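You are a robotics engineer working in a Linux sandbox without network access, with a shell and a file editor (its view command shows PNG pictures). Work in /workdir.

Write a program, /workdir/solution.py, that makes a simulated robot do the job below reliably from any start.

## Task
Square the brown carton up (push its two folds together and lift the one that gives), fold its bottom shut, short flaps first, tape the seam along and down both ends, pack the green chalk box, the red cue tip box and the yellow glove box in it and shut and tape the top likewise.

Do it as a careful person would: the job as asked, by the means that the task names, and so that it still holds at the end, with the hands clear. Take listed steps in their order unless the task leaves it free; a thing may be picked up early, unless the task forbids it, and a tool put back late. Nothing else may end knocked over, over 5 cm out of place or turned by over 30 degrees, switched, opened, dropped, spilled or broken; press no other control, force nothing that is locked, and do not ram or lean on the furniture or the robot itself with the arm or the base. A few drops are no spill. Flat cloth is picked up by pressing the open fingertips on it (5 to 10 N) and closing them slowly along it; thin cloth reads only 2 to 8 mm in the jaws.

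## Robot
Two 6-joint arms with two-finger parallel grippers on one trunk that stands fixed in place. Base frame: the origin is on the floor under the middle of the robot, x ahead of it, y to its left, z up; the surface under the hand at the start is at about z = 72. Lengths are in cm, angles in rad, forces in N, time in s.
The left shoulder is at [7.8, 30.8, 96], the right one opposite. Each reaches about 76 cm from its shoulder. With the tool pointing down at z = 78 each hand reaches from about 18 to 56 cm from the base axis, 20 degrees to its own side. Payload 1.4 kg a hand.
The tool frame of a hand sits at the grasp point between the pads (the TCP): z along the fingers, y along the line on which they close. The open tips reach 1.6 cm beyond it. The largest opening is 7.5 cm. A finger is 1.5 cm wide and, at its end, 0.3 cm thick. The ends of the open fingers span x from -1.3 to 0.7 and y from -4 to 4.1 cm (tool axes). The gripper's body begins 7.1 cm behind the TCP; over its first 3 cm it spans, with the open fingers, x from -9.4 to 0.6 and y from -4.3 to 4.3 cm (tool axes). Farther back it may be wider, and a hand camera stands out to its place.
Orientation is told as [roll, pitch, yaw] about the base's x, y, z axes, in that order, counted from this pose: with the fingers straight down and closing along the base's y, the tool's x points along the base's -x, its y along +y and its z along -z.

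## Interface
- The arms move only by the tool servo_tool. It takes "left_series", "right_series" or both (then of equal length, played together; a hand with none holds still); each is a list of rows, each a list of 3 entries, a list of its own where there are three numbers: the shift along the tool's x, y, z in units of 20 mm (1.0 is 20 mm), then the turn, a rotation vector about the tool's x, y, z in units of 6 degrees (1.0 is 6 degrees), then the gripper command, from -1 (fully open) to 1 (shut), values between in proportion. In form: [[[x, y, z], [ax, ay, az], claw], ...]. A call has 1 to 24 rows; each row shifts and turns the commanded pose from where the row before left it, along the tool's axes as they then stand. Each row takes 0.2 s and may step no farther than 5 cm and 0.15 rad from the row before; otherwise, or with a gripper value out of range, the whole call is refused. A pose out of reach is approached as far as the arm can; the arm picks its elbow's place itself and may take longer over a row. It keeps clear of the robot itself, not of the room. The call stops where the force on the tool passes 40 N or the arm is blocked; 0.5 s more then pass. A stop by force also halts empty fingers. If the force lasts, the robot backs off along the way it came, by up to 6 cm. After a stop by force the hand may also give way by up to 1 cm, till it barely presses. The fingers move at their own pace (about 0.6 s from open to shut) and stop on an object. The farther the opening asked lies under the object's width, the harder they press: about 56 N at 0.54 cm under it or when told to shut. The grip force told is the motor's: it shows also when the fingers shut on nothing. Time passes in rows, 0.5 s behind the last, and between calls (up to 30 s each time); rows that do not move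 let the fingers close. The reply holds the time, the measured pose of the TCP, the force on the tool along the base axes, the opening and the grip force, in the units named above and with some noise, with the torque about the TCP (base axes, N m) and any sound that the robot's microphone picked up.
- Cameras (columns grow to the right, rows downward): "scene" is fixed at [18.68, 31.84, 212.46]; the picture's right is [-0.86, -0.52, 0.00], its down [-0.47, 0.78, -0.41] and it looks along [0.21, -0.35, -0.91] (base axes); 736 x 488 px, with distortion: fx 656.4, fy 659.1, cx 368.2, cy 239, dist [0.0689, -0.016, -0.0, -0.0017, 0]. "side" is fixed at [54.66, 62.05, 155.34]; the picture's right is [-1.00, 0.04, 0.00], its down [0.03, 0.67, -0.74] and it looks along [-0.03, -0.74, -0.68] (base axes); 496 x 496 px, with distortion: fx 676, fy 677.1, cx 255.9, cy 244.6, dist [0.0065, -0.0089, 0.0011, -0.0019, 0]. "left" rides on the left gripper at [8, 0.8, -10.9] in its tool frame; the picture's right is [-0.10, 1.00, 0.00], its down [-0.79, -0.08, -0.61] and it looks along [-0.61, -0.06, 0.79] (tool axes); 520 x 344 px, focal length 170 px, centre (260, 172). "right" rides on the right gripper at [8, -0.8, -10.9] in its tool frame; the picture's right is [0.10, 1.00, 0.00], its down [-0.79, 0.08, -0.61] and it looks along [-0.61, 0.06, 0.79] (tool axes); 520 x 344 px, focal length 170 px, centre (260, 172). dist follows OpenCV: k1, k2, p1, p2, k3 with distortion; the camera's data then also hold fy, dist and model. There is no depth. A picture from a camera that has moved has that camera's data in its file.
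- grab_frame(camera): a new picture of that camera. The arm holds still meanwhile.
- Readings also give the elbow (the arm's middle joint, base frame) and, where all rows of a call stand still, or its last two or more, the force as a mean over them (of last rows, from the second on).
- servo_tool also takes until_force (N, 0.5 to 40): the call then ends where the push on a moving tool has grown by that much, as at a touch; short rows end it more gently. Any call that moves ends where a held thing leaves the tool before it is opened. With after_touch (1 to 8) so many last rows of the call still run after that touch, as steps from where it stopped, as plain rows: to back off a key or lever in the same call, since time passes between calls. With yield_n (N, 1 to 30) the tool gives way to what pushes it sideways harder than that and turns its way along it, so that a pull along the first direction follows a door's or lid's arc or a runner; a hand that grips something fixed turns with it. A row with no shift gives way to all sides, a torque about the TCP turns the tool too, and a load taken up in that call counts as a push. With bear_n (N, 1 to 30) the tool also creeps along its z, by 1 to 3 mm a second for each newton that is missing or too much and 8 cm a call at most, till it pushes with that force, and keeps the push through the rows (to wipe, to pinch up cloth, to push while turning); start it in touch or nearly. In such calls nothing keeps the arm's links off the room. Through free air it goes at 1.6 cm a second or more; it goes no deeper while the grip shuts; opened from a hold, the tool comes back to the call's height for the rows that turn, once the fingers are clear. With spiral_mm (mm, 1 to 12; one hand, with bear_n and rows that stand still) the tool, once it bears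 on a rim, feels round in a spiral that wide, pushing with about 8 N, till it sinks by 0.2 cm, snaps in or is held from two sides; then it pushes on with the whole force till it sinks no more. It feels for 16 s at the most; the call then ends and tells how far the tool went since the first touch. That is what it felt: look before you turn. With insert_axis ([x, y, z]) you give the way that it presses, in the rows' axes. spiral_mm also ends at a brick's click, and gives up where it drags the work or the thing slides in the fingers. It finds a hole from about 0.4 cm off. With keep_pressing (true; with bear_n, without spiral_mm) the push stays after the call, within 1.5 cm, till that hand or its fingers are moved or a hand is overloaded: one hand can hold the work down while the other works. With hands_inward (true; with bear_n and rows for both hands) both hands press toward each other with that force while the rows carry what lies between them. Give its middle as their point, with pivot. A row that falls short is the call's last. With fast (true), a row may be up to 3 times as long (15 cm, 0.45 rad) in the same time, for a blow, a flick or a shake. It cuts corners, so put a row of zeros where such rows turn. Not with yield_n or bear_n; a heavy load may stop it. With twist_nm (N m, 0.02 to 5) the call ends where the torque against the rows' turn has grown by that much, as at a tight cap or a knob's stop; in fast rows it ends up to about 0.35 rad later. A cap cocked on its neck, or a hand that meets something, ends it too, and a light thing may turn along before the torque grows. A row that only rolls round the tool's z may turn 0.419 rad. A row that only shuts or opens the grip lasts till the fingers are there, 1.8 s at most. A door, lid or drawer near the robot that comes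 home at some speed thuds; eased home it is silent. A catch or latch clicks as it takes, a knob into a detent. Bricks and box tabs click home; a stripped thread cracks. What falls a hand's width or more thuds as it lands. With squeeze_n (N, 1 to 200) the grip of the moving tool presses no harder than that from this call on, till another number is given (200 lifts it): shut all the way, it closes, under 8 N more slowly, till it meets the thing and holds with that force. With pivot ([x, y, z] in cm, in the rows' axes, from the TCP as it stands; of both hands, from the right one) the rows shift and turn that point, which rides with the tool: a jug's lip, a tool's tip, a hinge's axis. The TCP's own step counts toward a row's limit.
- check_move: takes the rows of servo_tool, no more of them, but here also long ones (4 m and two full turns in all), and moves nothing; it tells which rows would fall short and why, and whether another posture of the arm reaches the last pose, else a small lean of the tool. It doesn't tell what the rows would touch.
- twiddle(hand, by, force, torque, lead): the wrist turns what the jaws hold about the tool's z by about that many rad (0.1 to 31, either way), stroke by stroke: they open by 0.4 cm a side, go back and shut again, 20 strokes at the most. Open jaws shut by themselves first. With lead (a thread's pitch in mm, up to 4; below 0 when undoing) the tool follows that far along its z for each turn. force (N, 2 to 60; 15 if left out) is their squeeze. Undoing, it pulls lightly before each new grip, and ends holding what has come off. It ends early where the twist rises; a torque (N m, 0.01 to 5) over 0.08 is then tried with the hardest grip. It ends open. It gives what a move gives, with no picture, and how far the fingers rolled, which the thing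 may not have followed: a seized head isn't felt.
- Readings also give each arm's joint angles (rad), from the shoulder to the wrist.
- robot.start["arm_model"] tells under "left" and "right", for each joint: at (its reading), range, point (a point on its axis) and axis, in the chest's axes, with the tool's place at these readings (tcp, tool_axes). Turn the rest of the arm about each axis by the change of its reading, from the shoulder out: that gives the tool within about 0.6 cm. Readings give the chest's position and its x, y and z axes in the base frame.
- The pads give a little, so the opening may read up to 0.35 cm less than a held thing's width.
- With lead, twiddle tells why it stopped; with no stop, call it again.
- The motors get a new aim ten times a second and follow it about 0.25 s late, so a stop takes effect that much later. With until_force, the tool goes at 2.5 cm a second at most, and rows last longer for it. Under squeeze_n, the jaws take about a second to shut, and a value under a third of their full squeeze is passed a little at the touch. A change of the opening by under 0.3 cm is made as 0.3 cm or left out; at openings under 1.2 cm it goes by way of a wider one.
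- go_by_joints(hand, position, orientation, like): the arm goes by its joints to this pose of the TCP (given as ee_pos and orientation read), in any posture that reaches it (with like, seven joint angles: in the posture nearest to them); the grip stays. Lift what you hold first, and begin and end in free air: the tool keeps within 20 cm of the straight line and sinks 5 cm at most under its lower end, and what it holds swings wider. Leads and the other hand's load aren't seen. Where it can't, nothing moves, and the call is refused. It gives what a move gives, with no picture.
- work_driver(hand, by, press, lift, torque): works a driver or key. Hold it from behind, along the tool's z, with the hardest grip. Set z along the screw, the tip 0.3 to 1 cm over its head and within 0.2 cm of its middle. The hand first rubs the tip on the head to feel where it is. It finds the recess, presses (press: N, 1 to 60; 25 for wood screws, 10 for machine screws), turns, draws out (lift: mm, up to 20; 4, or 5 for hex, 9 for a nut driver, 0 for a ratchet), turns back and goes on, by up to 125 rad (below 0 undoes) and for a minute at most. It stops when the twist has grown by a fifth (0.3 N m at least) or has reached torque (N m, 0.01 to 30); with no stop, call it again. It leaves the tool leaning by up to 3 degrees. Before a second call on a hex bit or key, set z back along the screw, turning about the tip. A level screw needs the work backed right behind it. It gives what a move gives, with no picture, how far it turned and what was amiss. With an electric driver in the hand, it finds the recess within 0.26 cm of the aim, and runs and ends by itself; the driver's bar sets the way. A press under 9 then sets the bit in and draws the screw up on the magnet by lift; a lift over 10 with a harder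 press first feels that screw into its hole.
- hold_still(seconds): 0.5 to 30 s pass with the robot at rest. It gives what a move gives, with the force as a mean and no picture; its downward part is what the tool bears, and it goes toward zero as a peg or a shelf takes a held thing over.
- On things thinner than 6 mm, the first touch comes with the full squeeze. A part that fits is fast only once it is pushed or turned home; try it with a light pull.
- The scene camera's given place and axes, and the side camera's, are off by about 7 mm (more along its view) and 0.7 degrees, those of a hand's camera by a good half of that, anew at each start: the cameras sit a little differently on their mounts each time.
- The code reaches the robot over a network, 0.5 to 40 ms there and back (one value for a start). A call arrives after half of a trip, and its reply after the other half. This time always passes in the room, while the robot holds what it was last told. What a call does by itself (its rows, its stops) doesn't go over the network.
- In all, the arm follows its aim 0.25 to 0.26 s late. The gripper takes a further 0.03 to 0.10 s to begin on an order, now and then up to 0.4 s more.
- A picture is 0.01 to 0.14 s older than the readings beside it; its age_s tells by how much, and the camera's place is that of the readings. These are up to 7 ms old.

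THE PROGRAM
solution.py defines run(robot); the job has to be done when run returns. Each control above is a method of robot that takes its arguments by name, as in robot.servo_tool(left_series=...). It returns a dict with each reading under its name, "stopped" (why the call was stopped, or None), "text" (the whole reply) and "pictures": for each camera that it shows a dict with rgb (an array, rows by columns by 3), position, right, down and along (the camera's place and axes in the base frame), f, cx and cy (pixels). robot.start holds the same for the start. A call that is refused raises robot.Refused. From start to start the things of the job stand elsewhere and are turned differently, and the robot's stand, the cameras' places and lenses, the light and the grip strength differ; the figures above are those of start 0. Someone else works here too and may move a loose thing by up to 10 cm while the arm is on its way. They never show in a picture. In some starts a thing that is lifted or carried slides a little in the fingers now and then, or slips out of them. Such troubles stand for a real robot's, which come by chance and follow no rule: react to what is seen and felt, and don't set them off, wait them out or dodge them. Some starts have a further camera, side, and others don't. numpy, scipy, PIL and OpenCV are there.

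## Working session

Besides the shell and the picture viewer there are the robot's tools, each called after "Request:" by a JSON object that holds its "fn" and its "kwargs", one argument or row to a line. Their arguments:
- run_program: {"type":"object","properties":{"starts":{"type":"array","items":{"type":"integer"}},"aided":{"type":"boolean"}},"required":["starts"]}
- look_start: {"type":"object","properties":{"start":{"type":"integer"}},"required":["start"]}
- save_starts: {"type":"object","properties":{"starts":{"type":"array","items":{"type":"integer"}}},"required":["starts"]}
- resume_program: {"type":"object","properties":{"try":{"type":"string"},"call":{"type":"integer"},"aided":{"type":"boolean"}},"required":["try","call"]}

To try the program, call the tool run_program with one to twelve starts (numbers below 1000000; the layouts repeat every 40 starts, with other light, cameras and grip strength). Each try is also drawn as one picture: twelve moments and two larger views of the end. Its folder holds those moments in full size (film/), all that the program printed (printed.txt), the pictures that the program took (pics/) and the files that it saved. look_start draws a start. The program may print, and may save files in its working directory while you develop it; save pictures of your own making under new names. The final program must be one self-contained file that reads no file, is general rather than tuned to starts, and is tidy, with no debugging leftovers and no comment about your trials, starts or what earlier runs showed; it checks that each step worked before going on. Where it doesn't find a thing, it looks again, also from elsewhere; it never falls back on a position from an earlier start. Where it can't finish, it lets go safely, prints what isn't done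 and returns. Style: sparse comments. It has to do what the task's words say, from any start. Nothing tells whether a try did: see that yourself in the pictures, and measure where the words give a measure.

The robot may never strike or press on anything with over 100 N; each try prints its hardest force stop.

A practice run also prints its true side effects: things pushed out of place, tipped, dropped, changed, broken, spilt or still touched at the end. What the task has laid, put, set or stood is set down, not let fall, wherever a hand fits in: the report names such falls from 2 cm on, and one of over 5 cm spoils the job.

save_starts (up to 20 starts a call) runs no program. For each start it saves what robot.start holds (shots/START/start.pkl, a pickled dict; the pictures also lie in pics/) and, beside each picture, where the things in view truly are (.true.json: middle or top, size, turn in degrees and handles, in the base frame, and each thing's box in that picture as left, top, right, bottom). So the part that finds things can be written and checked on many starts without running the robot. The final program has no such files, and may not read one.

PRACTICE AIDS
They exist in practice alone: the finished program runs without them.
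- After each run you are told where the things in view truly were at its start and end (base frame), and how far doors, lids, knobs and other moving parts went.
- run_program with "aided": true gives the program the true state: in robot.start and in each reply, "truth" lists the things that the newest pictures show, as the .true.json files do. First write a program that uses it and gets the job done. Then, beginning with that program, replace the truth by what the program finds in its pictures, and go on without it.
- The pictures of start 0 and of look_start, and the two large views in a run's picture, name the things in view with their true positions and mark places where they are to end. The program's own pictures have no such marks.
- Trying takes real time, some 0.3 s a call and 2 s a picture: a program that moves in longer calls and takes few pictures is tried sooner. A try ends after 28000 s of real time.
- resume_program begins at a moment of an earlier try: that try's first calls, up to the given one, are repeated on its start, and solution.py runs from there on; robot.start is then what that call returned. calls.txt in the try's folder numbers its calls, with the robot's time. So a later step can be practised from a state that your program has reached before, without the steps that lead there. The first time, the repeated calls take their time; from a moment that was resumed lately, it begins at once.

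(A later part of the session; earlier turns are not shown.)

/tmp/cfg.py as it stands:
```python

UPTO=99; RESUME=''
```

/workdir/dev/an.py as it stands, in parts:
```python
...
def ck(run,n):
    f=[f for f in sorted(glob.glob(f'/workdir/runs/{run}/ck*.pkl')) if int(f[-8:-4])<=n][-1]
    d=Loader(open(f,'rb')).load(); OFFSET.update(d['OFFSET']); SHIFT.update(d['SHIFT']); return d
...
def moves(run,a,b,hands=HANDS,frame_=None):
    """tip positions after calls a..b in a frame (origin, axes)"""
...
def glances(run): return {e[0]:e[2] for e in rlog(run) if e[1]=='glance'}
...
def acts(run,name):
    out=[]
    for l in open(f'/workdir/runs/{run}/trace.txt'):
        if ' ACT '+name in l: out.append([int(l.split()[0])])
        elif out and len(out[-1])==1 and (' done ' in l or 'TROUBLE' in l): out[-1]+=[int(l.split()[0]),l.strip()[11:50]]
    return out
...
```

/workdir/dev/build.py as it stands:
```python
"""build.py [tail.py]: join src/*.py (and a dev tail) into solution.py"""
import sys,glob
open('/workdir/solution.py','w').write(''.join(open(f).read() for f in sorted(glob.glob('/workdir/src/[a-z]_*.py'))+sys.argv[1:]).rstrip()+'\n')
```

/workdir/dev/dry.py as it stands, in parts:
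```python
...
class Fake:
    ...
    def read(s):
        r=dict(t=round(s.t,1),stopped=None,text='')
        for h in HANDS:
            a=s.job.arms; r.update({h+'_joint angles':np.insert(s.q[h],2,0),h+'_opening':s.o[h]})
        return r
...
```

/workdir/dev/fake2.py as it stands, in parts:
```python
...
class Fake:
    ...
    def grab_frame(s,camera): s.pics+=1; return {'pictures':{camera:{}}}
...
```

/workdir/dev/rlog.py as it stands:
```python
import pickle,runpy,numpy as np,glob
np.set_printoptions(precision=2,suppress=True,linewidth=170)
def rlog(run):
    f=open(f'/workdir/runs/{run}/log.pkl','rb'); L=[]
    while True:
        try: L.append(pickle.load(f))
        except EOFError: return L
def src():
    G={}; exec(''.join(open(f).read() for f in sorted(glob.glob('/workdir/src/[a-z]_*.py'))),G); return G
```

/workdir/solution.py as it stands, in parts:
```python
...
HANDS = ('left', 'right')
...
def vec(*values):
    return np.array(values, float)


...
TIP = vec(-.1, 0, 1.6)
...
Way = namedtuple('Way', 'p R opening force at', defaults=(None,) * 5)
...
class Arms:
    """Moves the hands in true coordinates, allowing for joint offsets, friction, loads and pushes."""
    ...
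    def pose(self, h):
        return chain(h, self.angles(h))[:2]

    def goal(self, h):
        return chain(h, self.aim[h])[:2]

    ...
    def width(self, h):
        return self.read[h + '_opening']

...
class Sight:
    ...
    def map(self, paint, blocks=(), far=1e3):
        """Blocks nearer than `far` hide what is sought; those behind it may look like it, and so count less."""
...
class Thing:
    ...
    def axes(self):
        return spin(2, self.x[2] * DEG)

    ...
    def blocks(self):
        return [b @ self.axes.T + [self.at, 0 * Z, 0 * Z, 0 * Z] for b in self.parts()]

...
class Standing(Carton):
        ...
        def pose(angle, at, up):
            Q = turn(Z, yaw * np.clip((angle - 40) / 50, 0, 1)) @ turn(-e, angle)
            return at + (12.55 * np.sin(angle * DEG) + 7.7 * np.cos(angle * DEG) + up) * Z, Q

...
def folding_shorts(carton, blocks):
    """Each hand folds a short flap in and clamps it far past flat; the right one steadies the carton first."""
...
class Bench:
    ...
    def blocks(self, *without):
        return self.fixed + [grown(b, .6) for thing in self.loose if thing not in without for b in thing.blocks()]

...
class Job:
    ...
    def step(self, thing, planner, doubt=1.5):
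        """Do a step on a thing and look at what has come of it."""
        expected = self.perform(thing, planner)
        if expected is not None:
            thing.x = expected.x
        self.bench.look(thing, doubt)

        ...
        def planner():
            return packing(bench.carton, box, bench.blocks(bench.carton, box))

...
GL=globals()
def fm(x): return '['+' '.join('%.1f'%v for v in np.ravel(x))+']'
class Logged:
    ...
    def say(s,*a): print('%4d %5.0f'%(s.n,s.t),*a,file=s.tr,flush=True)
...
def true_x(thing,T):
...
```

```bash
cd /workdir && cat dev/tail.py dev/tr.sh dev/mk.sh && sed -n 1,200p dev/an.py | head -120
```

```text
# ================================================================ dev tail: trace, truth comparison, checkpoints
import pickle,time,os,glob,traceback
np.set_printoptions(precision=1,suppress=True,linewidth=200)
GL=globals()
def fm(x): return '['+' '.join('%.1f'%v for v in np.ravel(x))+']'
class Logged:
    def __init__(s,r):
        s.r=r; s.start=r.start; s.Refused=r.Refused; s.n=0; s.t=r.start.get('t',0); s.f=open('log.pkl','wb'); s.tr=open('trace.txt','w'); s.T={}; s.see(r.start); s.shots=[]
    def say(s,*a): print('%4d %5.0f'%(s.n,s.t),*a,file=s.tr,flush=True)
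    def see(s,r):
        t=r.get('truth') or []
        for o in (t['things'] if isinstance(t,dict) else t): s.T[o['name']]=dict(o,call=s.n)
    def dump(s,*a): pickle.dump(a,s.f); s.f.flush()
    def __getattr__(s,name):
        def call(**k):
            r=getattr(s.r,name)(**k); s.n+=1; s.see(r); s.t=r.get('t',s.t)
            s.dump(s.n,name,k,{a:b for a,b in r.items() if a not in('pictures','truth','text')})
            odd=[(key,v) for key,v in r.items() if 'out of reach' in key or key in('stopped','heard') and v]
            if odd: s.say('     !',str(odd)[:260])
            return r
        return call
def true_x(thing,T):
    if isinstance(thing,Box):
        o=[v for k,v in T.items() if k.startswith(thing.paint) and k.endswith('box') and k.split()[1] in('chalk','cue','glove')][0]
        return vec(*o['centre'][:2],thing.x[2]+wrap(o['yaw']-thing.x[2],180)),'z%.1f tilt%d'%(o['centre'][2]-72,o['tilt']),o['call']
    if isinstance(thing,Gun):
        g=T['red tape gun']; return vec(*(vec(*g['centre'])+spin(2,g['yaw']*DEG)@[3.75,.85,0])[:2],g['yaw']),'z%.1f tilt%d'%(g['centre'][2]-72,g['tilt']),g['call']
    f,b=T['brown carton'],T['brown carton back wall']; now=180-b['now']
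    if isinstance(thing,Lying): return vec(*f['centre'][:2],f['yaw'],now),'tilt%d'%f['tilt'],min(f['call'],b['call'])
    m=(vec(*f['centre'])+b['centre'])/2; phi=thing.x[2]+wrap(f['yaw']-thing.x[2],180); w=vec(*f['centre'])-b['centre']; w*=np.sign(w@heading(phi-90)); a=[np.nan]*4
    for k,o in T.items():
        if k.endswith(('top' if thing.upright else 'bottom')+' flap'):
            d=vec(*o['pivot'])-m
            a[(0 if d@heading(phi)>0 else 1) if k.split()[2] in('left','right') else (2 if d@heading(phi-90)>0 else 3)]=o['now']
    return vec(*m[:2],phi,wrap(bearing(w)-phi+90),*a),'z%.1f tilt%d'%(m[2]-72,f['tilt']),min(f['call'],b['call'])
def versus(L,thing):
    try: x,more,call=true_x(thing,L.T); return 'err %s %s%s'%(fm(thing.x-x),more,' (old %d)'%call if call<L.n-3 else '')
    except Exception as e: return ''
class Saver(pickle.Pickler):
    def persistent_id(s,o):
        if isinstance(o,type) and GL.get(o.__name__) is o and o.__module__==Job.__module__: return o.__name__
        if isinstance(o,Logged): return 'robot'
class Loader(pickle.Unpickler):
    def persistent_load(s,k): return s.robot if k=='robot' else GL[k]
def instrument(L,job):
    def wrapm(cls,name,f): old=getattr(cls,name); setattr(cls,name,lambda *a,**k:f(old,*a,**k))
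    def shoot(old,e,cam):
        v=old(e,cam); v.n=L.n; L.dump(L.n,'view',dict(v.__dict__,rgb=cv2.imencode('.png',v.rgb)[1]),None); return v
    wrapm(Eyes,'shoot',shoot)
    def play(old,a,*x,**k):
        try: return old(a,*x,**k)
        finally: L.dump(L.n,'state',{h:(a.aim[h],a.sent[h],a.drag[h],a.wrench[h],a.angles(h),a.load[h].weight) for h in x[0]},None)
    wrapm(Arms,'play',play)
    fits=[]; oldfit=GL['fit']
    def newfit(*a,**k): r=oldfit(*a,**k); fits.append(r); return r
    GL['fit']=newfit
    def glance(old,b,thing,*a,**k):
        fits.clear(); before=thing.x.copy(); t=time.process_time(); r=old(b,thing,*a,**k)
        L.say('  see',thing.name,'None' if r is None else 'off%.1f'%r,fm(thing.x),versus(L,thing),*('f%.2f/%.1f'%(f.fill,f.seen) for f in (fits if len(fits)<3 else [fits[0],fits[-1]])),'cpu%.1f'%(time.process_time()-t))
        L.dump(L.n,'glance',dict(cls=type(thing).__name__,d=dict(thing.__dict__),before=before,args=a,blocks=b.blocks(thing),white=b.white,T=L.T,OFFSET=dict(OFFSET),SHIFT=dict(SHIFT)),r); return r
    wrapm(Bench,'glance',glance)
    def find(old,b,thing,*a):
        fits.clear(); r=old(b,thing,*a); L.say('  find',thing.name,fm(thing.x),versus(L,thing),'f%.2f/%.1f'%fits[-1][1:3] if fits else ''); return r
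    wrapm(Bench,'find',find)
    def perform(old,j,thing,planner):
        def p():
            t=time.process_time(); plan=planner(); name=plan.act.__qualname__.split('.')[0]; L.say(' plan',name,*plan.ready,'room%.1f cpu%.1f'%(plan.room,time.process_time()-t))
            def act(arms): L.say(' ACT',name); r=plan.act(arms); L.say(' done',name); return r
            return plan._replace(act=act)
        return old(j,thing,p)
    wrapm(Job,'perform',perform)
    def until(old,j,done,act,*a,**k):
        def act2():
            L.mark()
            try: return act()
            except Trouble as e: L.say(' TROUBLE',e,'@',' < '.join('%s:%d'%(f.name,f.lineno) for f in traceback.extract_tb(e.__traceback__)[::-1] if f.name not in('<lambda>','act2'))[:150]); raise
        return old(j,done,act2,*a,**k)
    wrapm(Job,'until',until)
    def mark():
        with open('ck%04d.pkl'%L.n,'wb') as f: Saver(f).dump(dict(job=job,step=L.step,n=L.n,t=L.t,T=L.T,OFFSET=dict(OFFSET),SHIFT=dict(SHIFT)))
    L.mark=mark
def run(robot):
    L=Logged(robot); L.step=0
    if robot.start.get('t',0)>1:
        def same(f):
            u=Loader(open(f,'rb')); u.robot=L; d=u.load(); return d if abs(d['t']-robot.start['t'])<.3 else None
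        d=next(filter(None,map(same,sorted(glob.glob('/workdir/runs/%s_start%s/ck*.pkl'%(RESUME,os.getcwd().split('start')[-1]))))))
        job=d['job']; L.step=d['step']; L.n=d['n']; L.T={**d['T'],**L.T}; OFFSET.update(d['OFFSET']); SHIFT.update(d['SHIFT'])
    else: job=Job(L)
    instrument(L,job); steps=job.steps(); GL['L']=L
    for i,(name,step) in list(enumerate(steps))[L.step:UPTO]:
        L.step=i; L.say('STEP',i,name); L.mark()
        try: step()
        except Trouble as e:
            L.say('STOPPED',e); print('STOPPED',name,':',str(e)[:150],'t%.0f'%L.t); job.arms.let_go(); return
        except Exception:
            L.say('CRASH',traceback.format_exc()); print('CRASH',name,traceback.format_exc()[-300:]); return
        if i==0: L.say('  corner',fm(job.bench.corner),fm([bearing(job.bench.inward[0])]),'offsets',*(fm(OFFSET[h]/DEG) for h in HANDS),'fixed',len(job.bench.fixed))
    L.step+=1; L.mark(); L.say('END'); print('END t%.0f'%L.t)
#!/bin/bash
# tr.sh RUN [from call] [pattern to drop]: condensed trace
cd /workdir; for d in runs/$1*; do echo "== $d"; awk -v n=${2:-53} '$1+0>=n' $d/trace.txt | grep -v "  find\| done \| ACT ${3:-\|  see}" | sed 's/ cpu[0-9.]*//; s/hand out of reach, approached as far as the arm can/OOR/; s/; the commanded pose is now the measured one//; s/ @ .*//; s/the arm would meet//; s/  */ /g' | cut -c1-150; done
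#!/bin/bash
# mk.sh [UPTO] [RESUME run] : build solution.py with the dev tail
cd /workdir; echo -e "\nUPTO=${1:-99}; RESUME='${2:-}'" > /tmp/cfg.py; python3 dev/build.py dev/tail.py /tmp/cfg.py "${@:3}"; python3 -m py_compile solution.py
import sys,os,pickle,glob,re; sys.path.insert(0,'/workdir/dev')
os.environ['OMP_NUM_THREADS']=os.environ['OPENBLAS_NUM_THREADS']='1'
from rlog import src,rlog
import numpy as np
GG=src(); globals().update(GG)
np.set_printoptions(precision=2,suppress=True,linewidth=190)
class Loader(pickle.Unpickler):
    def persistent_load(s,k): return None if k=='robot' else GG[k]
def ck(run,n):
    f=[f for f in sorted(glob.glob(f'/workdir/runs/{run}/ck*.pkl')) if int(f[-8:-4])<=n][-1]
    d=Loader(open(f,'rb')).load(); OFFSET.update(d['OFFSET']); SHIFT.update(d['SHIFT']); return d
def calls(run): return {e[0]:e for e in rlog(run) if e[1] not in('view','glance','state')}
def q(r,h): return np.delete(r[h+'_joint angles'],2)
def views(run,L=None):
    out={}
    for e in L or rlog(run):
        if e[1]=='view': v=View.__new__(View); v.__dict__.update(e[2]); v.rgb=cv2.imdecode(v.rgb,1); out[e[0]]=v
    return out
def moves(run,a,b,hands=HANDS,frame_=None):
    """tip positions after calls a..b in a frame (origin, axes)"""
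    ck(run,a); C=calls(run); o,A=frame_ or (0*Z,np.eye(3))
    for n in range(a,b+1):
        if n in C and 'left_joint angles' in C[n][3]:
            r=C[n][3]; s=''
            for h in hands: c=chain(h,q(r,h)+OFFSET[h]); s+=' %s tip%s F%s w%.1f'%(h[0],(c.P+c.R@TIP-o)@A,np.round(vec(*r[h+'_force'])@A),r[h+'_opening'])
            print(n,'%.0f'%r['t'],s)
    for h in hands: print(h,'z',c.R[:,2]@A if h==hands[-1] else chain(h,q(r,h)+OFFSET[h]).R[:,2]@A,'x',chain(h,q(r,h)+OFFSET[h]).R[:,0]@A)
def glances(run): return {e[0]:e[2] for e in rlog(run) if e[1]=='glance'}
def flatframe(run,n):
    f=glances(run)[n]['T']['brown carton']; return vec(*f['centre'][:2],72),spin(2,f['yaw']*DEG)
def survey(run):
    """bench and sights of the tour"""
    d=ck(run,max(n for n in [int(f[-8:-4]) for f in glob.glob(f'/workdir/runs/{run}/ck*.pkl')] if n<60)); b=d['job'].bench; V=list(views(run).values())[:23]
    for v in V: v.C,v.A=v.told; OFFSET0={h:OFFSET[h].copy() for h in HANDS}
    S={h:SHIFT[h].copy() for h in HANDS}
    for v in V:
        if v.camera in HANDS:
            h=v.camera; at,axes=b.eyes.mount[h]; C,A=v.told; v.told=C,A
        v.C,v.A=b.eyes.locate(v,b.eyes.fix[v.camera])
    return d,b,[Sight(v,b.white[v.camera]) for v in V]
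def draw(v,shape,x,col=(0,255,0),im=None,k=1):
    im=cv2.resize(v.rgb[...,::-1],None,fx=k,fy=k,interpolation=cv2.INTER_CUBIC) if im is None else im
    for paint,pol in shape(vec(*x)[None]).items(): cv2.polylines(im,np.int32((v.project(pol[0])+.5)*k*16-8),True,col,1,cv2.LINE_AA,4)
    return im
def crop(im,v,p,r,k=1,size=300):
    c=(v.project(p)+.5)*k; r=r*v.f[0]/norm(p-v.C)*k; M=np.float32([[size/2/r,0,size/2-c[0]*size/2/r],[0,size/2/r,size/2-c[1]*size/2/r]]); return cv2.warpAffine(im,M,(size,size),flags=cv2.INTER_CUBIC)
def sheet(ims,cols,name='a'):
    ims=list(ims)+[0*ims[0]]*(-len(ims)%cols); cv2.imwrite(f'/workdir/v/{name}.jpg',np.vstack([np.hstack(ims[i:i+cols]) for i in range(0,len(ims),cols)]))
def gun_x(T): g=T['red tape gun']; return vec(*(vec(*g['centre'])+spin(2,g['yaw']*DEG)@[3.75,.85,0])[:2],g['yaw'])
def acts(run,name):
    out=[]
    for l in open(f'/workdir/runs/{run}/trace.txt'):
        if ' ACT '+name in l: out.append([int(l.split()[0])])
        elif out and len(out[-1])==1 and (' done ' in l or 'TROUBLE' in l): out[-1]+=[int(l.split()[0]),l.strip()[11:50]]
    return out
def why(h,stages,cost=0,top=1):
    """per-stage margins of the best candidate"""
    o=RATE(h,stages,cost,top); n=max(len(s.P) if s.P.ndim>1 else 1 for s in stages); i=o.index[0]; out=[]
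    for s in stages:
        P,R=np.broadcast_to(s.P,(n,3))[i],np.broadcast_to(s.R,(n,3,3))[i]; Q,m=joints(h,P,R); c=chain(h,Q); L=Q+spring(h,c,s.force)
        r=dict(lim=10*m,guard=guard(h,Q,s.opening),link=room(links(c),s.blocks),skin=3*room(skin(c,s.opening,s.held),s.blocks),led=min(10*slack(h,L),guard(h,L,s.opening))+.5); k=min(r,key=r.get)
        if k=='lim': k+=str(np.minimum(Q-OFFSET[h]-LOW,HIGH-Q+OFFSET[h]).argmin()+1 if slack(h,Q)<=m+1e-9 else 'R')
        if k in('skin','link'): k+='#%d'%np.argmin([room(skin(c,s.opening,s.held) if k=='skin' else links(c),[b]) for b in s.blocks])
        out.append('%s%.1f'%(k+':',min(r.values())))
    print('  ',h,'room%.1f cost%.1f'%(o.room[0],o.cost[0]),*out)
RATE=rate
def explain(f,G=None):
    G=G or GG; old=G['rate']
    def r(h,stages,cost=0,keep=60): why(h,stages,cost); return old(h,stages,cost,keep)
    G['rate']=r
    try: p=f(); print('  plan room %.1f'%p.room); return p
    finally: G['rate']=old
def showglance(run,n,r=20,size=330,true=True):
    ck(run,n); L=rlog(run); V=views(run,L); g=[e[2] for e in L if e[1]=='glance' and e[0]==n][-1]; th=GG[g['cls']].__new__(GG[g['cls']]); th.__dict__.update(g['d']); ims=[]; S=[]
    for k in sorted(k for k in V if k<=n)[-3:]:
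        v=V[k]; s=Sight(v,g['white'][v.camera]); S.append(s); p=th.at+th.height*Z
        ims.append(crop(draw(v,th.shape,th.x,k=2),v,p,r,2,size)); m=s.map(th.paint,g['blocks'][1:],norm(p-v.C)); ims.append(crop(cv2.cvtColor(np.uint8(127+127*m),cv2.COLOR_GRAY2BGR),v,p,r,1,size))
    return th,g,S,ims
```

```bash
cd /workdir && dev/tr.sh 082_start11 125 | cut -c1-220 | head -70; grep -n "def shortflaps" -A45 dev/steps.py
```

```text
== runs/082_start11
 125 251 STEP 3 folding its bottom shut
 125 251 plan folding_shorts left right room1.6
 141 284 ! [('stopped', 'stopped in row 8 (left hand): the held thing left the tool')]
 142 288 TROUBLE a short flap does not go down
 152 301 plan shifting left room3.0
 168 325 plan folding_shorts left right room1.5
 173 334 plan folding_shorts left right room0.9
 195 382 plan shifting left room3.0
 210 402 plan folding_long left right room2.7
 217 416 TROUBLE a long flap does not go down
 227 429 plan folding_shorts left right room1.9
 250 478 plan folding_long left right room2.7
 267 516 plan shifting left room3.0
 271 522 plan shifting left room3.0
 283 537 plan folding_long left right room2.7
 299 566 plan folding_long right left room2.7
 315 594 STEP 4 taping its bottom
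 320 601 plan nudging right room0.6
 324 608 plan nudging right room-4.5
 324 608 TROUBLE the arms have no room for it
 332 622 plan nudging right room-4.5
 332 622 TROUBLE the arms have no room for it
 340 630 plan nudging right room-4.5
 340 630 TROUBLE the arms have no room for it
 348 642 plan nudging right room-4.7
 348 642 TROUBLE the arms have no room for it
 356 654 plan nudging right room-4.5
 356 654 TROUBLE the arms have no room for it
 364 665 STOPPED the arms have no room for it
101:def shortflaps(b,m,u,top,first='left',hold=6):
102-    z=top-.4; v=np.cross(u,Z); best={}; C={}
103-    for h,g in S.items():
104-        d=g*u; s=np.cross(d,Z)
105-        K=[(rm(-s*l*D)@rm(d*t*D)@frame(-Z,y=k*d),o,l+12*abs(o),rm(d*t*D)@frame(-Z,y=k*d)) for t in range(-40,41,5) for l in (0,8,16) for k in (1,-1) for o in (-3,-2,-1,0,1,2,3)]
106-        R,off,cost,Rp=C[h]=[A(x) for x in zip(*K)]
107-        P=np.stack([endpose(m,d,z,Rp,0*off)-5*Rp[:,:,2],endpose(m,d,z,R,off,0,gap=2),endpose(m,d,z,R,off,45,gap=1),endpose(m,d,z,R,off,90,gap=.5),endpose(m,d,z,R,off,150,2.6)],1)
108-        longs=np.vstack([flap(m,k*v,u,11,7.4,top,0) for k in (1,-1)])
109-        i,t,B,info=score(h,P,np.stack([Rp if h!=first else R]+[R]*4,1),[longs]*5,[4,6,6,6,6],keep=400); t=t-.02*cost[i]; j=np.argsort(-t)[:60]; best[h]=(i[j],t[j],B[j],info[j])
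110-    L,Rr=best['left'],best['right']
111-    dd=np.min([apart(L[2][:,None,i],Rr[2][None,:,j]) for i,j in ((3,0),(4,0),(4,3),(4,4),(0,3),(0,4),(3,4))],0)
112-    s=np.minimum(dd,3)+L[1][:,None]+Rr[1][None]; i,j=np.unravel_index(s.argmax(),s.shape)
113-    pick={'left':L[0][i],'right':Rr[0][j]}; RR={h:C[h][0][pick[h]] for h in S}; off={h:C[h][1][pick[h]] for h in S}
114-    print('shorts',L[3][i],Rr[3][j],'apart %.1f'%dd[i,j],off,*[RR[h][:,2] for h in S])
115-    def at(h,a=None,w=6.,gap=.2,F=0,up=0):
116-        d=S[h]*u; nn=0*Z if a is None else d*np.cos(a*D)+Z*np.sin(a*D)
117-        R=C[h][3][pick[h]] if a is None else RR[h]
118-        return [endpose(m,d,z,R,0 if a is None else off[h],a,w,gap)+up*Z,R,w,-F*nn]
119-    def push(h):
120-        o=OTHER[h]; b.go(**{h:at(h,0,gap=1)},step=1.2)
121-        for As in ((0,10,20,30),(45,60,75,90)):
122-            F=lambda a:5*np.interp(a,[0,15,60,90],[0,1,.8,.7])
123-            b.path(**{h:[at(h,a,F=F(a)) for a in As],o:[[None,None,None,S[h]*u*F(a)*np.cos(a*D)] for a in As]},step=.6); b.snap(f'{As[-1]}')
124-            assert abs(b.truth['brown carton back wall']['now']-90)<12
125-        b.go(**{h:at(h,125,5.6,gap=.7,F=2)},step=.6); b.go(**{h:at(h,150,2.6,gap=0)},n=6); b.snap('clamp'); b.show(hands=[h])
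126-    h,o=first,OTHER[first]; cloud=carton(m,u,v,top); p=at(o,w=4)
127-    travel(b,o,p[0]-5*p[1][:,2],p[1],cloud,4); travel(b,h,*at(h,0,gap=3)[:2],cloud,6)
128-    b.go(**{o:p},step=1.2); b.go(**{o:[None,None,0]},n=6,squeeze_n=30); b.snap('set')
129-    push(h)
130-    b.go(**{o:[None,None,4]},n=4,squeeze_n=200); b.go(**{o:[p[0]-5*p[1][:,2]]}); q=at(o,0,gap=3); b.go(**{o:[q[0]-3*q[1][:,2],q[1],6]}); b.go(**{o:q})
131-    push(o); b.last.update(b.r.hold_still(seconds=hold))
132-    b.go(**{k:at(k,125,5.6,gap=.7) for k in S},n=4); b.path(**{k:[at(k,90),at(k,90,up=4)] for k in S},step=1); b.snap('rest')
133-
134-HOLD=(A([-5.3,-1.7,-0.9]),np.diag([1.,-1,-1]))
135-GUN=A([[14.15,-5.05,0,3.5],[3,.9,0,6.3],[9,-2,0,4],[-14,-1.7,0,2.5],[-9,-1.7,0,2.5]]); GUNT=np.c_[(GUN[:,:3]-HOLD[0])@HOLD[1],GUN[:,3]]
136-def guncloud(at,u,al):
137-    G=gunframe(u,al); a=np.linspace(0,2*np.pi,24)[:,None]
138-    P=np.vstack([c+r*(np.cos(a)*[1,0,0]+np.sin(a)*[0,1,0])+[0,0,z] for c,r in ((A([3,.9,0]),5.4),(A([14.15,-4.2,0]),2.2),(A([10,-3,0]),3)) for z in (-3,0,3)]+[sheet(A([-9,-1.7,0]),A([6.5,0,0]),A([0,1.,0]))])
139-    return at+(P-ROLLER)@G.T
140-def closed(m,u,v,top,a=90): return carton(m,u,v,top,(90,90),(a,a))
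141-def fetch(b,cloud):
142-    g,G=gunpose(b); roll=g+G@[3,.9,0]; roll[2]=77.4
143-    def at(p,yaw): R=rz(yaw*D)@DOWN; return [tip(A(p,float),R),R]
144-    travel(b,'right',*at(roll+4*Z,75),cloud,6.)
145-    b.go(right=at(roll+.3*Z,75),step=.6); b.go(right=at(roll,75)+[None,-8*Z],step=.5)
146-    b.go(right=at(roll+A([5,-18,0]),30),step=1)
```

```bash
cd /workdir && grep "  see" runs/082_start11/trace.txt | awk '$1+0>=110' | cut -c1-200 | head -24; ls runs/082_start11/ | head -50 | tr '\n' ' '; grep -n "def endpose" -A12 dev/steps.py
```

```text
 114   234   see carton off0.4 [44.0 -3.4 131.4 -6.6 0.0 0.0 -6.3 32.9] err [0.0 0.1 -0.6 -0.6 1.4 0.0 -6.5 32.8] z12.6 tilt90 f0.79/1.6 cpu0.4
 125   251   see carton off1.6 [46.6 -5.3 138.4 -5.6 0.0 0.0 6.5 -4.6] err [0.5 0.3 1.4 -1.0 1.4 0.0 6.3 -3.5] z12.6 tilt90 f0.96/2.4 cpu0.4
 131   263   see carton off0.5 [46.3 -5.1 137.6 -5.9 0.0 0.0 6.0 -4.7] err [0.2 0.5 0.6 -1.3 1.4 0.0 5.8 -3.6] z12.6 tilt90 f0.95/1.5 cpu0.4
 152   301   see carton off3.4 [45.1 -2.5 140.3 -3.0 75.0 0.1 8.4 -3.8] err [0.2 0.6 0.3 -0.4 -24.5 -10.8 8.2 -2.3] z12.6 tilt90 f0.90/2.7 f0.91/2.7 cpu1.2
 157   308   see carton off0.4 [44.8 -2.6 140.0 -0.8 75.0 0.1 -3.2 -3.1] err [-0.1 0.5 -0.0 1.8 -24.5 -10.8 -3.4 -1.6] z12.6 tilt90 f0.83/1.9 cpu0.4
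 168   325   see carton off1.8 [46.2 -3.8 139.4 -1.9 75.0 0.1 6.1 -4.4] err [0.3 0.4 -0.6 1.2 -13.4 -10.8 5.9 -3.7] z12.6 tilt90 f0.94/2.7 cpu0.4
 173   334   see carton off0.9 [45.5 -4.1 140.3 -2.8 75.0 0.1 -5.3 0.9] err [-0.3 0.1 0.3 0.4 -13.4 -10.8 -5.5 1.6] z12.6 tilt90 f0.96/1.2 cpu0.4
 195   382   see carton off6.9 [40.1 -1.8 135.2 -0.7 92.0 92.0 -3.8 -0.9] err [-0.2 0.2 0.2 -1.0 1.5 61.2 -4.5 -0.2] z12.6 tilt90 f0.90/2.4 f0.90/2.4 cpu1.2
 199   386   see carton off0.4 [40.5 -1.7 135.3 1.1 92.0 92.0 -3.3 -3.7] err [0.2 0.3 0.3 0.8 1.5 61.2 -4.0 -3.0] z12.6 tilt90 f0.85/2.0 cpu0.4
 210   402   see carton off0.7 [46.1 -4.8 136.8 -2.4 92.0 92.0 -1.5 -4.1] err [0.4 0.4 0.8 -0.4 1.5 61.2 -2.1 -3.4] z12.6 tilt90 f0.92/2.6 cpu0.4
 215   411   see carton off0.3 [45.9 -5.1 136.6 -2.9 92.0 92.0 -5.6 -1.8] err [0.3 0.1 0.6 -0.9 1.5 61.2 -6.2 -1.1] z12.6 tilt90 f0.92/0.7 cpu0.5
 227   429   see carton off2.0 [45.8 -4.3 141.6 -0.5 75.0 75.0 -2.3 -2.8] err [0.1 0.4 0.6 0.2 -15.3 44.2 -3.7 -2.1] z12.6 tilt90 f0.95/1.9 cpu0.4
 234   444   see carton off0.0 [45.8 -4.3 141.6 0.6 75.0 75.0 3.7 -3.2] err [0.1 0.4 0.6 1.3 -15.3 44.2 2.3 -2.5] z12.6 tilt90 f0.93/1.4 cpu0.5
 250   478   see carton off0.6 [46.1 -4.6 141.1 -1.1 92.0 92.0 -2.6 0.5] err [0.1 0.1 0.1 -0.9 0.3 6.0 -4.0 -0.8] z12.6 tilt90 f0.96/2.5 cpu0.4
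 256   492   see carton off0.1 [46.1 -4.7 140.9 -0.2 92.0 92.0 -5.5 -1.9] err [0.2 0.1 -0.1 -0.0 0.3 6.0 -6.9 -3.2] z12.6 tilt90 f0.95/0.9 cpu0.5
 267   516   see carton off2.1 [45.5 -3.7 145.4 0.8 92.0 92.0 13.0 -0.0] err [-0.1 0.3 1.4 -0.3 0.5 6.2 -5.0 -1.3] z12.6 tilt90 f0.97/2.0 cpu0.4
 271   522   see carton off0.6 [45.7 -3.5 143.8 1.3 92.0 92.0 15.0 -1.0] err [0.1 0.5 -0.2 0.3 0.5 6.2 -3.0 -2.3] z12.6 tilt90 f0.91/1.4 cpu0.5
 283   537   see carton off1.0 [46.3 -5.4 141.7 -1.6 92.0 92.0 9.3 -1.4] err [0.4 0.4 0.7 -0.1 0.5 6.3 -1.9 -2.7] z12.6 tilt90 f0.95/2.2 cpu0.4
 288   543   see carton off0.4 [45.9 -5.4 141.3 -5.5 92.0 92.0 5.0 -0.7] err [0.0 0.3 0.3 -4.0 0.5 6.3 -6.2 -2.0] z12.6 tilt90 f0.83/1.3 cpu0.5
 299   566   see carton off1.3 [46.4 -5.0 144.3 -2.1 92.0 92.0 46.7 -1.9] err [0.1 0.5 0.3 -0.8 0.5 3.7 -2.2 -3.4] z12.6 tilt90 f0.98/2.2 cpu0.4
 304   572   see carton off0.2 [46.3 -4.9 144.8 -1.3 92.0 92.0 43.8 0.2] err [0.0 0.6 0.8 0.0 0.5 3.7 -5.1 -1.3] z12.6 tilt90 f0.91/1.4 cpu0.5
 315   594   see carton off0.5 [46.6 -4.9 144.5 -2.7 92.0 92.0 51.1 51.1] err [0.3 0.4 0.5 -0.8 0.6 2.7 2.4 -0.8] z12.6 tilt90 f0.93/2.8 cpu0.4
 320   601   see tape gun off0.6 [15.4 -40.4 -45.3] err [-0.4 0.4 -0.3] z2.9 tilt0 f0.50/1.4 f0.50/1.4 cpu4.3
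 324   608   see tape gun off15.1 [8.1 -34.1 8.9] err [-7.7 6.8 53.9] z2.9 tilt0 f0.31/0.7 f0.71/0.6 cpu4.7
calls.txt ck0000.pkl ck0052.pkl ck0075.pkl ck0093.pkl ck0109.pkl ck0125.pkl ck0152.pkl ck0195.pkl ck0227.pkl ck0250.pkl ck0267.pkl ck0299.pkl ck0315.pkl ck0320.pkl ck0332.pkl ck0340.pkl ck0348.pkl ck0356.pkl film film.png log.pkl pics printed.txt solution.py trace.txt 95:def endpose(m,d,z,R,off,a=None,w=6.,gap=.2,out=11.1):
96-    """inner finger pushes the flap at angle a; a=None: pinch"""
97-    y=R[...,1]*np.sign(R[...,1]@d)[...,None]; side=np.cross(d,Z)*A(off)[...,None]; T=R@[-.1,0,1.6]
98-    if a is None: return m+d*(out+.2)+Z*(z+4.5)+side-T
99-    if a<=90: return flaptip(m,d,out,z,a,np.interp(a,[0,90],[6,4.6]),gap+.4)+side+y*(w/2+.3*np.cos(a*D))-T
100-    return m+d*(out+.4+gap)+Z*(z-3.5)+side-y*w/2+Z*y[...,2:]*w-T
101-def shortflaps(b,m,u,top,first='left',hold=6):
102-    z=top-.4; v=np.cross(u,Z); best={}; C={}
103-    for h,g in S.items():
104-        d=g*u; s=np.cross(d,Z)
105-        K=[(rm(-s*l*D)@rm(d*t*D)@frame(-Z,y=k*d),o,l+12*abs(o),rm(d*t*D)@frame(-Z,y=k*d)) for t in range(-40,41,5) for l in (0,8,16) for k in (1,-1) for o in (-3,-2,-1,0,1,2,3)]
106-        R,off,cost,Rp=C[h]=[A(x) for x in zip(*K)]
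107-        P=np.stack([endpose(m,d,z,Rp,0*off)-5*Rp[:,:,2],endpose(m,d,z,R,off,0,gap=2),endpose(m,d,z,R,off,45,gap=1),endpose(m,d,z,R,off,90,gap=.5),endpose(m,d,z,R,off,150,2.6)],1)
```

```bash
cd /workdir && cat > /tmp/a.py <<'E'
from an import *
for run in ('082_start11','082_start13','082_start10'):
    A=acts(run,'folding_shorts'); print(run,A)
    a,b=A[0][:2]
    d=ck(run,a); c=d['job'].bench.carton; g=glances(run); n=max(k for k in g if k<=a); c.x=g[n]['d']['x']
    print(c.x)
    moves(run,a+1,b,frame_=(c.at,c.axes))
E
dev/py /tmp/a.py
```

```text
082_start11 [[131, 142, 'TROUBLE a short flap does not go down @'], [175, 190, 'done folding_shorts'], [234, 245, 'done folding_shorts']]
[ 46.32  -5.11 137.61  -5.92   0.01   0.03   5.98  -4.74]
132 265  l tip[17.18  0.08 23.07] F[-0. -0.  1.] w6.0 r tip[-11.64   0.05  21.9 ] F[-1.  2.  2.] w4.0
133 268  l tip[17.18  0.08 23.  ] F[ 1. -1.  2.] w6.0 r tip[-11.78  -0.25  21.83] F[2. 5. 1.] w0.3
134 269  l tip[15.79  0.01 22.73] F[ 6.  0. -4.] w6.0 r tip[-11.78  -0.25  21.83] F[2. 4. 1.] w0.3
135 274  l tip[ 8.63 -0.   18.77] F[-0. -1.  8.] w6.0 r tip[-11.72  -0.28  21.82] F[1. 3. 1.] w0.3
136 276  l tip[ 8.98 -0.09 14.27] F[-0. -0.  5.] w5.6 r tip[-11.76  -0.28  21.82] F[2. 5. 1.] w0.3
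137 278  l tip[ 9.38 -0.07 14.16] F[-8. -2.  3.] w2.6 r tip[-11.89  -0.34  21.91] F[2. 4. 1.] w0.3
138 279  l tip[ 9.41 -0.07 14.2 ] F[-8. -1.  4.] w2.6 r tip[-11.89  -0.34  21.91] F[1. 2. 1.] w4.0
139 281  l tip[ 9.46 -0.06 14.12] F[-7. -0.  2.] w2.6 r tip[-17.72   0.6   22.65] F[ 4.  7. -2.] w6.0
140 282  l tip[ 9.39 -0.07 14.21] F[-7. -0.  3.] w2.6 r tip[-16.04   0.22  22.39] F[-8. -8.  3.] w6.0
141 284  l tip[ 9.57 -0.09 14.13] F[ 1. -0.  0.] w2.6 r tip[-13.95   0.19  22.35] F[-3.  0.  0.] w6.0
142 288  l tip[ 9.55 -0.19 13.98] F[-4. -0.  4.] w2.6 r tip[-14.87  -0.08  19.18] F[-3.  0.  6.] w6.0
left z [-0.16  0.34 -0.93] x [-0.04 -0.94 -0.33]
right z [-0.12 -0.6  -0.79] x [-0.03  0.8  -0.6 ]
082_start13 [[143, 158, 'done folding_shorts'], [200, 212, 'done folding_shorts']]
[ 39.9   -3.54 145.24  -2.79  -0.     0.01  -2.78  -0.35]
144 290  l tip[17.49  0.1  22.54] F[-5. -1.  3.] w6.0 r tip[-11.19   0.04  22.04] F[-0.  0.  2.] w4.0
145 293  l tip[17.51  0.1  22.53] F[-5. -1.  2.] w6.0 r tip[-11.31  -0.14  22.06] F[-1.  0.  4.] w0.3
146 294  l tip[15.99  0.09 21.95] F[ 5.  1. -2.] w6.0 r tip[-11.31  -0.14  22.06] F[-1.  0.  3.] w0.3
147 298  l tip[ 8.76  0.09 17.52] F[-0.  2.  6.] w6.0 r tip[-11.34  -0.18  22.08] F[0. 1. 4.] w0.3
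148 300  l tip[ 9.22  0.12 13.58] F[-0.  1.  6.] w5.6 r tip[-11.34  -0.18  22.08] F[-0.  1.  4.] w0.3
149 302  l tip[ 9.92  0.21 13.35] F[-8.  1. -2.] w2.5 r tip[-11.44  -0.25  22.12] F[0. 1. 2.] w0.3
150 304  l tip[10.06  0.19 13.22] F[-7.  0. -2.] w2.5 r tip[-11.44  -0.25  22.07] F[0. 2. 2.] w4.0
151 306  l tip[10.06  0.19 13.29] F[-7.  1. -2.] w2.5 r tip[-17.79  -0.83  22.73] F[3. 3. 1.] w6.0
152 307  l tip[10.19  0.18 13.21] F[-6. -0. -1.] w2.5 r tip[-15.73  -0.68  21.63] F[-10.  -7.   2.] w6.0
153 311  l tip[10.27  0.07 13.25] F[-7. -0. -0.] w2.5 r tip[-11.48  -1.75  18.97] F[-7.  0. 11.] w6.0
154 313  l tip[10.32 -0.07 13.23] F[-5.  0. -0.] w2.5 r tip[-13.76  -3.48  17.75] F[-3.  1. 12.] w5.5
155 315  l tip[10.81  0.13 13.2 ] F[-5.  1.  0.] w2.5 r tip[-12.46  -1.63  14.72] F[4. 4. 1.] w2.6
156 322  l tip[10.82  0.13 13.24] F[-5.  0.  0.] w2.5 r tip[-12.37  -1.53  14.66] F[5. 3. 2.] w2.6
157 323  l tip[10.8   0.09 13.14] F[10. -1.  4.] w5.7 r tip[-12.35  -1.4   14.29] F[-11.  -2.   4.] w5.6
158 325  l tip[11.85 -0.16 19.49] F[ 4. -1. -5.] w6.0 r tip[-11.23  -0.82  20.12] F[-4.  2. -4.] w6.0
left z [-0.16  0.42 -0.89] x [-0.07 -0.91 -0.41]
right z [ 0.16 -0.65 -0.74] x [ 0.16  0.76 -0.63]
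082_start10 [[129, 144, 'done folding_shorts']]
[ 49.33  -8.61 135.94  -4.89  -0.     0.06  26.04  -1.91]
130 268  l tip[17.94 -1.15 22.81] F[ 7.  1. -2.] w6.0 r tip[-11.09   0.24  22.03] F[-0.  3.  3.] w4.0
131 272  l tip[17.9  -1.15 22.84] F[ 7.  0. -2.] w6.0 r tip[-11.21   0.06  21.82] F[2. 3. 1.] w0.3
132 273  l tip[15.94 -1.02 22.77] F[ 7. -0. -3.] w6.0 r tip[-11.21   0.06  21.82] F[2. 4. 2.] w0.3
133 278  l tip[ 8.54 -1.04 18.61] F[1. 1. 7.] w6.0 r tip[-11.29  -0.01  21.91] F[1. 1. 2.] w0.3
134 280  l tip[ 8.27 -1.18 17.71] F[-2. -0. 20.] w5.6 r tip[-11.28   0.01  21.85] F[-1.  0.  2.] w0.3
135 282  l tip[ 9.2  -1.29 17.46] F[-3.  0. 12.] w2.7 r tip[-11.69   0.04  21.87] F[1. 0. 3.] w0.3
136 283  l tip[ 9.2  -1.29 17.46] F[-2. -0. 12.] w2.7 r tip[-11.68   0.05  21.77] F[-1.  1.  2.] w4.0
137 285  l tip[ 9.17 -1.29 17.47] F[-2.  1. 11.] w2.6 r tip[-17.28   0.6   22.81] F[ 8. 10. -4.] w6.0
138 286  l tip[ 9.16 -1.29 17.52] F[-2.  1. 13.] w2.6 r tip[-15.71   0.14  22.49] F[-10.  -9.   5.] w6.0
139 291  l tip[ 9.15 -1.34 17.5 ] F[ 6. -0.  7.] w2.6 r tip[-10.46   0.13  18.58] F[-6. -3.  9.] w6.0
140 293  l tip[ 9.16 -1.38 17.5 ] F[4. 1. 9.] w2.6 r tip[-10.42  -0.11  15.19] F[-1.  1.  7.] w5.6
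141 294  l tip[ 9.02 -1.42 17.44] F[4. 0. 8.] w2.6 r tip[-10.9   -0.13  15.05] F[6. 8. 2.] w2.6
142 301  l tip[ 9.02 -1.42 17.44] F[3. 1. 9.] w2.6 r tip[-10.92  -0.12  15.01] F[4. 8. 2.] w2.6
143 302  l tip[ 8.44 -1.36 15.49] F[10.  1.  4.] w5.6 r tip[-10.35  -0.41  14.79] F[-6. -5.  3.] w5.6
144 305  l tip[ 9.5  -1.19 21.78] F[12.  1. -4.] w6.0 r tip[-9.77  0.1  20.9 ] F[ 0.  1. -4.] w6.0
left z [-0.15  0.16 -0.98] x [-0.02 -0.99 -0.15]
right z [-0.01 -0.56 -0.83] x [ 0.02  0.83 -0.56]
```

```bash
cd /workdir && cat > dev/spy.py <<'E'

# dev: picture and truth after each way of a move inside the acts
def spy_on(names,split=True,cams=('side',)):
    old=Arms.move; oldperf=Job.perform; state={'on':None}
    def perform(j,thing,planner):
        def p():
            plan=planner(); name=plan.act.__qualname__.split('.')[0]
            if name not in names: return plan
            def act(arms):
                state['on']=thing
                try: return plan.act(arms)
                finally: state['on']=None
            act.__qualname__=name
            return plan._replace(act=act)
        return oldperf(j,thing,p)
    Job.perform=perform
    def snap(a,hands):
        L=GL['L']; th=state['on']
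        for cam in cams:
            r=L.grab_frame(camera=cam); cv2.imwrite('spy%04d_%s.jpg'%(L.n,cam),r['pictures'][cam]['rgb'][...,::-1])
        try: x,more,_=true_x(th,L.T)
        except Exception as e: x,more=th.x,'?'
        s=''
        for h in HANDS:
            p,R=a.pose(h); g,G=a.goal(h); s+=' %s%s lag%s F%s w%.1f'%(h[0],fm((p+R@TIP-th.at)@th.axes),fm((p-g)@th.axes),np.int32(np.round(vec(*a.read[h+'_force'])@th.axes)),a.width(h))
        L.say('  spy',fm(np.r_[(x[:2]-th.x[:2])@th.axes[:2,:2],x[2]-th.x[2]]),np.int32(np.nan_to_num(x[3:],nan=-99)),more,s)
    def move(a,step=2.5,swing=.09,rows=1,squeeze=None,**hands):
        if state['on'] is None: return old(a,step,swing,rows,squeeze,**hands)
        hands={h:[w] if isinstance(w,Way) else w for h,w in hands.items()}; n=max(map(len,hands.values()))
        for i in range(0,n,split or n):
            try: old(a,step,swing,rows,squeeze,**{h:w[i:i+(split or n)] or [Way()] for h,w in hands.items()})
            finally: snap(a,hands)
    Arms.move=move
E
cat > /tmp/x.py <<'E'
spy_on(['folding_shorts'],2)
_f=Job.fold
def fold(s): c=s.bench.carton; s.step(c,lambda:folding_shorts(c,s.bench.blocks(c)))
Job.fold=fold
E
dev/mk.sh 4 082 dev/spy.py /tmp/x.py; grep -n "def run" solution.py
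```

```text
2126:def run(robot):
2220:def run(robot):
```

Request:
{"fn": "resume_program", "kwargs": {
  "try": "082_start13",
  "call": 137,
  "aided": true
}}

```text
start 13: the program ran to its end; ended at 331 s after 28 calls; force stops 0; side effects: none; picture: runs/083_start13/film.png
truly, at the start (base frame, cm): brown carton middle [36.6, -1.5, 72.2], turned -145.0 degrees; green chalk box middle [44.5, 18.3, 73.4], turned 23.0 degrees; brown carton inside top [34.0, 2.2, 79.8], turned -145.0 degrees; red cue tip box middle [66.0, 6.2, 73.5], turned 132.0 degrees; yellow glove box middle [56.1, 4.8, 73.7], turned 129.0 degrees; brown carton back wall middle [24.3, -10.1, 73.1], turned to 178.0 degrees (shut 90.0, open 0.0); brown carton back top flap middle [29.3, -17.4, 73.1], turned to 0.0 degrees (shut 90.0, open 0.0); brown carton front top flap middle [41.6, -8.8, 72.2], turned to 0.0 degrees (shut 90.0, open 0.0); brown carton left wall middle [39.5, 0.5, 72.8], turned to 2.0 degrees (shut 90.0, open 0.0); brown carton left top flap middle [44.3, -6.5, 72.8], turned to 0.0 degrees (shut 90.0, open 0.0); brown carton back bottom flap middle [19.2, -2.8, 73.1], turned to 0.0 degrees (shut 90.0, open 0.0); brown carton front bottom flap middle [31.5, 5.8, 72.2], turned to 0.0 degrees (shut 90.0, open 0.0); brown carton right bottom flap middle [16.5, -5.1, 72.4], turned to -0.0 degrees (shut 90.0, open 0.0); brown carton left bottom flap middle [34.6, 7.5, 72.8], turned to 0.0 degrees (shut 90.0, open 0.0); red tape gun middle [10.9, -32.0, 74.9], turned -23.0 degrees; carton leaflet middle [50.0, -39.2, 85.3], turned -136.0 degrees
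truly, at the end (base frame, cm): brown carton middle [36.1, -9.7, 84.6], turned -32.0 degrees; green chalk box middle [44.5, 18.3, 73.4], turned 23.0 degrees; brown carton inside top [40.2, -3.2, 89.1], turned -32.0 degrees; red cue tip box middle [66.0, 6.2, 73.5], turned 132.0 degrees; yellow glove box middle [57.1, 5.1, 73.7], turned 124.0 degrees; brown carton front bottom flap middle [36.1, -9.7, 93.5], turned to 0.0 degrees (shut 90.0, open 0.0); brown carton left bottom flap middle [34.1, 0.4, 89.2], turned to 92.4 degrees (shut 90.0, open 0.0); brown carton left wall middle [30.9, 2.5, 84.6], turned to 87.6 degrees (shut 90.0, open 0.0); brown carton back bottom flap middle [44.8, 3.1, 93.5], turned to -1.4 degrees (shut 90.0, open 0.0); brown carton right bottom flap middle [46.8, -7.2, 89.4], turned to 89.1 degrees (shut 90.0, open 0.0); brown carton back wall middle [44.8, 3.0, 84.6], turned to 92.4 degrees (shut 90.0, open 0.0); brown carton left top flap middle [31.0, 2.5, 76.2], turned to 1.3 degrees (shut 90.0, open 0.0); brown carton right wall middle [49.9, -9.3, 84.6], turned to 87.6 degrees (shut 90.0, open 0.0); brown carton front top flap middle [36.2, -9.6, 75.8], turned to 2.4 degrees (shut 90.0, open 0.0); brown carton back top flap middle [44.7, 2.9, 75.8], turned to 0.9 degrees (shut 90.0, open 0.0); brown carton right top flap middle [49.9, -9.3, 76.2], turned to 0.0 degrees (shut 90.0, open 0.0)
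truly, parts that move: brown carton back wall turns from 90 (shut) to 0 (open) degrees: 178 at the start, 45 to 178 on the way, 92.4 at the end; brown carton back top flap turns from 90 (shut) to 0 (open) degrees: 0 at the start, 0 to 10.4 on the way, 0.9 at the end; brown carton front top flap turns from 90 (shut) to 0 (open) degrees: 0 at the start, 0 to 12.9 on the way, 2.4 at the end; brown carton left wall turns from 90 (shut) to 0 (open) degrees: 2 at the start, 2 to 135 on the way, 87.6 at the end; brown carton left top flap turns from 90 (shut) to 0 (open) degrees: 0 at the start, 0 to 2 on the way, 1.3 at the end; brown carton back bottom flap turns from 90 (shut) to 0 (open) degrees: 0 at the start, -4.5 to 1.7 on the way, -1.4 at the end; brown carton front bottom flap turns from 90 (shut) to 0 (open) degrees: 0 at the start, 0 to 0.3 on the way, 0 at the end; brown carton right bottom flap turns from 90 (shut) to 0 (open) degrees: -0 at the start, -0 to 148.2 on the way, 89.1 at the end
END t331
```

```bash
cd /workdir && cut -c1-230 runs/083_start13/trace.txt | sed 's/  */ /g'
```

```text
 137 276 STEP 3 folding its bottom shut
 137 276 plan folding_shorts left right room2.5 cpu0.2
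 143 287 see carton off0.2 [39.9 -3.5 145.2 -2.8 -0.0 0.0 -1.9 -0.9] err [-0.2 -0.0 -0.8 1.3 1.4 0.0 -2.3 -0.9] z12.6 tilt90 f0.96/1.5 cpu0.5
 143 287 ACT folding_shorts
 155 315 ! [('stopped', 'stopped in row 4 (right hand): the held thing left the tool; the commanded pose is now the measured one')]
 159 326 done folding_shorts
 165 331 see carton off1.0 [40.3 -3.4 148.0 -2.1 92.0 92.0 -4.1 -1.5] err [-0.2 -0.1 -0.0 0.3 -0.4 2.9 -2.7 -1.5] z12.6 tilt90 f0.94/2.6 cpu0.4
 165 331 END
```

```bash
cd /workdir && python3 - <<'E'
p='dev/tail.py'; s=open(p).read()
s=s.replace("""            return plan._replace(act=act)
        return old(j,thing,p)""","""            act.__qualname__=name; return plan._replace(act=act)
        return old(j,thing,p)""")
open(p,'w').write(s)
E
dev/mk.sh 4 082 dev/spy.py /tmp/x.py
```

```text
(no output)
```

Request:
{"fn": "resume_program", "kwargs": {
  "try": "082_start13",
  "call": 137,
  "aided": true
}}

```text
start 13: the program ran to its end; ended at 319 s after 43 calls; force stops 0; side effects: parcel left is still touched; parcel left bottom is still touched; picture: runs/084_start13/film.png
truly, at the start (base frame, cm): brown carton middle [36.6, -1.5, 72.2], turned -145.0 degrees; green chalk box middle [44.5, 18.3, 73.4], turned 23.0 degrees; brown carton inside top [34.0, 2.2, 79.8], turned -145.0 degrees; red cue tip box middle [66.0, 6.2, 73.5], turned 132.0 degrees; yellow glove box middle [56.1, 4.8, 73.7], turned 129.0 degrees; brown carton back wall middle [24.3, -10.1, 73.1], turned to 178.0 degrees (shut 90.0, open 0.0); brown carton back top flap middle [29.3, -17.4, 73.1], turned to 0.0 degrees (shut 90.0, open 0.0); brown carton front top flap middle [41.6, -8.8, 72.2], turned to 0.0 degrees (shut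 90.0, open 0.0); brown carton left wall middle [39.5, 0.5, 72.8], turned to 2.0 degrees (shut 90.0, open 0.0); brown carton left top flap middle [44.3, -6.5, 72.8], turned to 0.0 degrees (shut 90.0, open 0.0); brown carton back bottom flap middle [19.2, -2.8, 73.1], turned to 0.0 degrees (shut 90.0, open 0.0); brown carton front bottom flap middle [31.5, 5.8, 72.2], turned to 0.0 degrees (shut 90.0, open 0.0); brown carton right bottom flap middle [16.5, -5.1, 72.4], turned to -0.0 degrees (shut 90.0, open 0.0); brown carton left bottom flap middle [34.6, 7.5, 72.8], turned to 0.0 degrees (shut 90.0, open 0.0); red tape gun middle [10.9, -32.0, 74.9], turned -23.0 degrees; carton leaflet middle [50.0, -39.2, 85.3], turned -136.0 degrees
truly, at the end (base frame, cm): brown carton middle [35.2, -6.4, 86.8], turned -28.0 degrees; green chalk box middle [44.5, 18.3, 73.4], turned 23.0 degrees; brown carton inside top [39.7, -0.7, 91.8], turned -28.0 degrees; red cue tip box middle [66.0, 6.2, 73.5], turned 132.0 degrees; yellow glove box middle [57.1, 5.1, 73.7], turned 124.0 degrees; brown carton left bottom flap middle [31.6, 3.9, 90.9], turned to 151.2 degrees (shut 90.0, open 0.0); brown carton left wall middle [29.9, 5.1, 90.1], turned to 85.2 degrees (shut 90.0, open 0.0); brown carton right bottom flap middle [48.9, -6.0, 92.9], turned to 26.8 degrees (shut 90.0, open 0.0); brown carton left top flap middle [28.6, 6.8, 81.8], turned to 1.3 degrees (shut 90.0, open 0.0); brown carton back wall middle [43.8, 6.3, 88.0], turned to 94.8 degrees (shut 90.0, open 0.0); brown carton front bottom flap middle [36.6, -8.2, 95.3], turned to 0.0 degrees (shut 90.0, open 0.0); brown carton right wall middle [49.0, -5.2, 84.7], turned to 85.2 degrees (shut 90.0, open 0.0); brown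 carton back bottom flap middle [45.3, 4.5, 96.6], turned to -1.5 degrees (shut 90.0, open 0.0); brown carton back top flap middle [42.3, 8.0, 79.4], turned to 1.5 degrees (shut 90.0, open 0.0); brown carton front top flap middle [33.8, -4.4, 78.2], turned to 2.3 degrees (shut 90.0, open 0.0); brown carton right top flap middle [47.7, -3.5, 76.5], turned to 0.0 degrees (shut 90.0, open 0.0)
truly, parts that move: brown carton back wall turns from 90 (shut) to 0 (open) degrees: 178 at the start, 91.9 to 178 on the way, 94.8 at the end; brown carton back top flap turns from 90 (shut) to 0 (open) degrees: 0 at the start, 0 to 1.5 on the way, 1.5 at the end; brown carton front top flap turns from 90 (shut) to 0 (open) degrees: 0 at the start, 0 to 3.1 on the way, 2.3 at the end; brown carton left wall turns from 90 (shut) to 0 (open) degrees: 2 at the start, 2 to 88.1 on the way, 85.2 at the end; brown carton left top flap turns from 90 (shut) to 0 (open) degrees: 0 at the start, 0 to 1.3 on the way, 1.3 at the end; brown carton back bottom flap turns from 90 (shut) to 0 (open) degrees: 0 at the start, -2.6 to 0.4 on the way, -1.5 at the end; brown carton front bottom flap turns from 90 (shut) to 0 (open) degrees: 0 at the start, 0 to 0 on the way, 0 at the end; brown carton right bottom flap turns from 90 (shut) to 0 (open) degrees: -0 at the start, -0 to 54.7 on the way, 26.8 at the end
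STOPPED folding its bottom shut : a short flap does not go down t315
```

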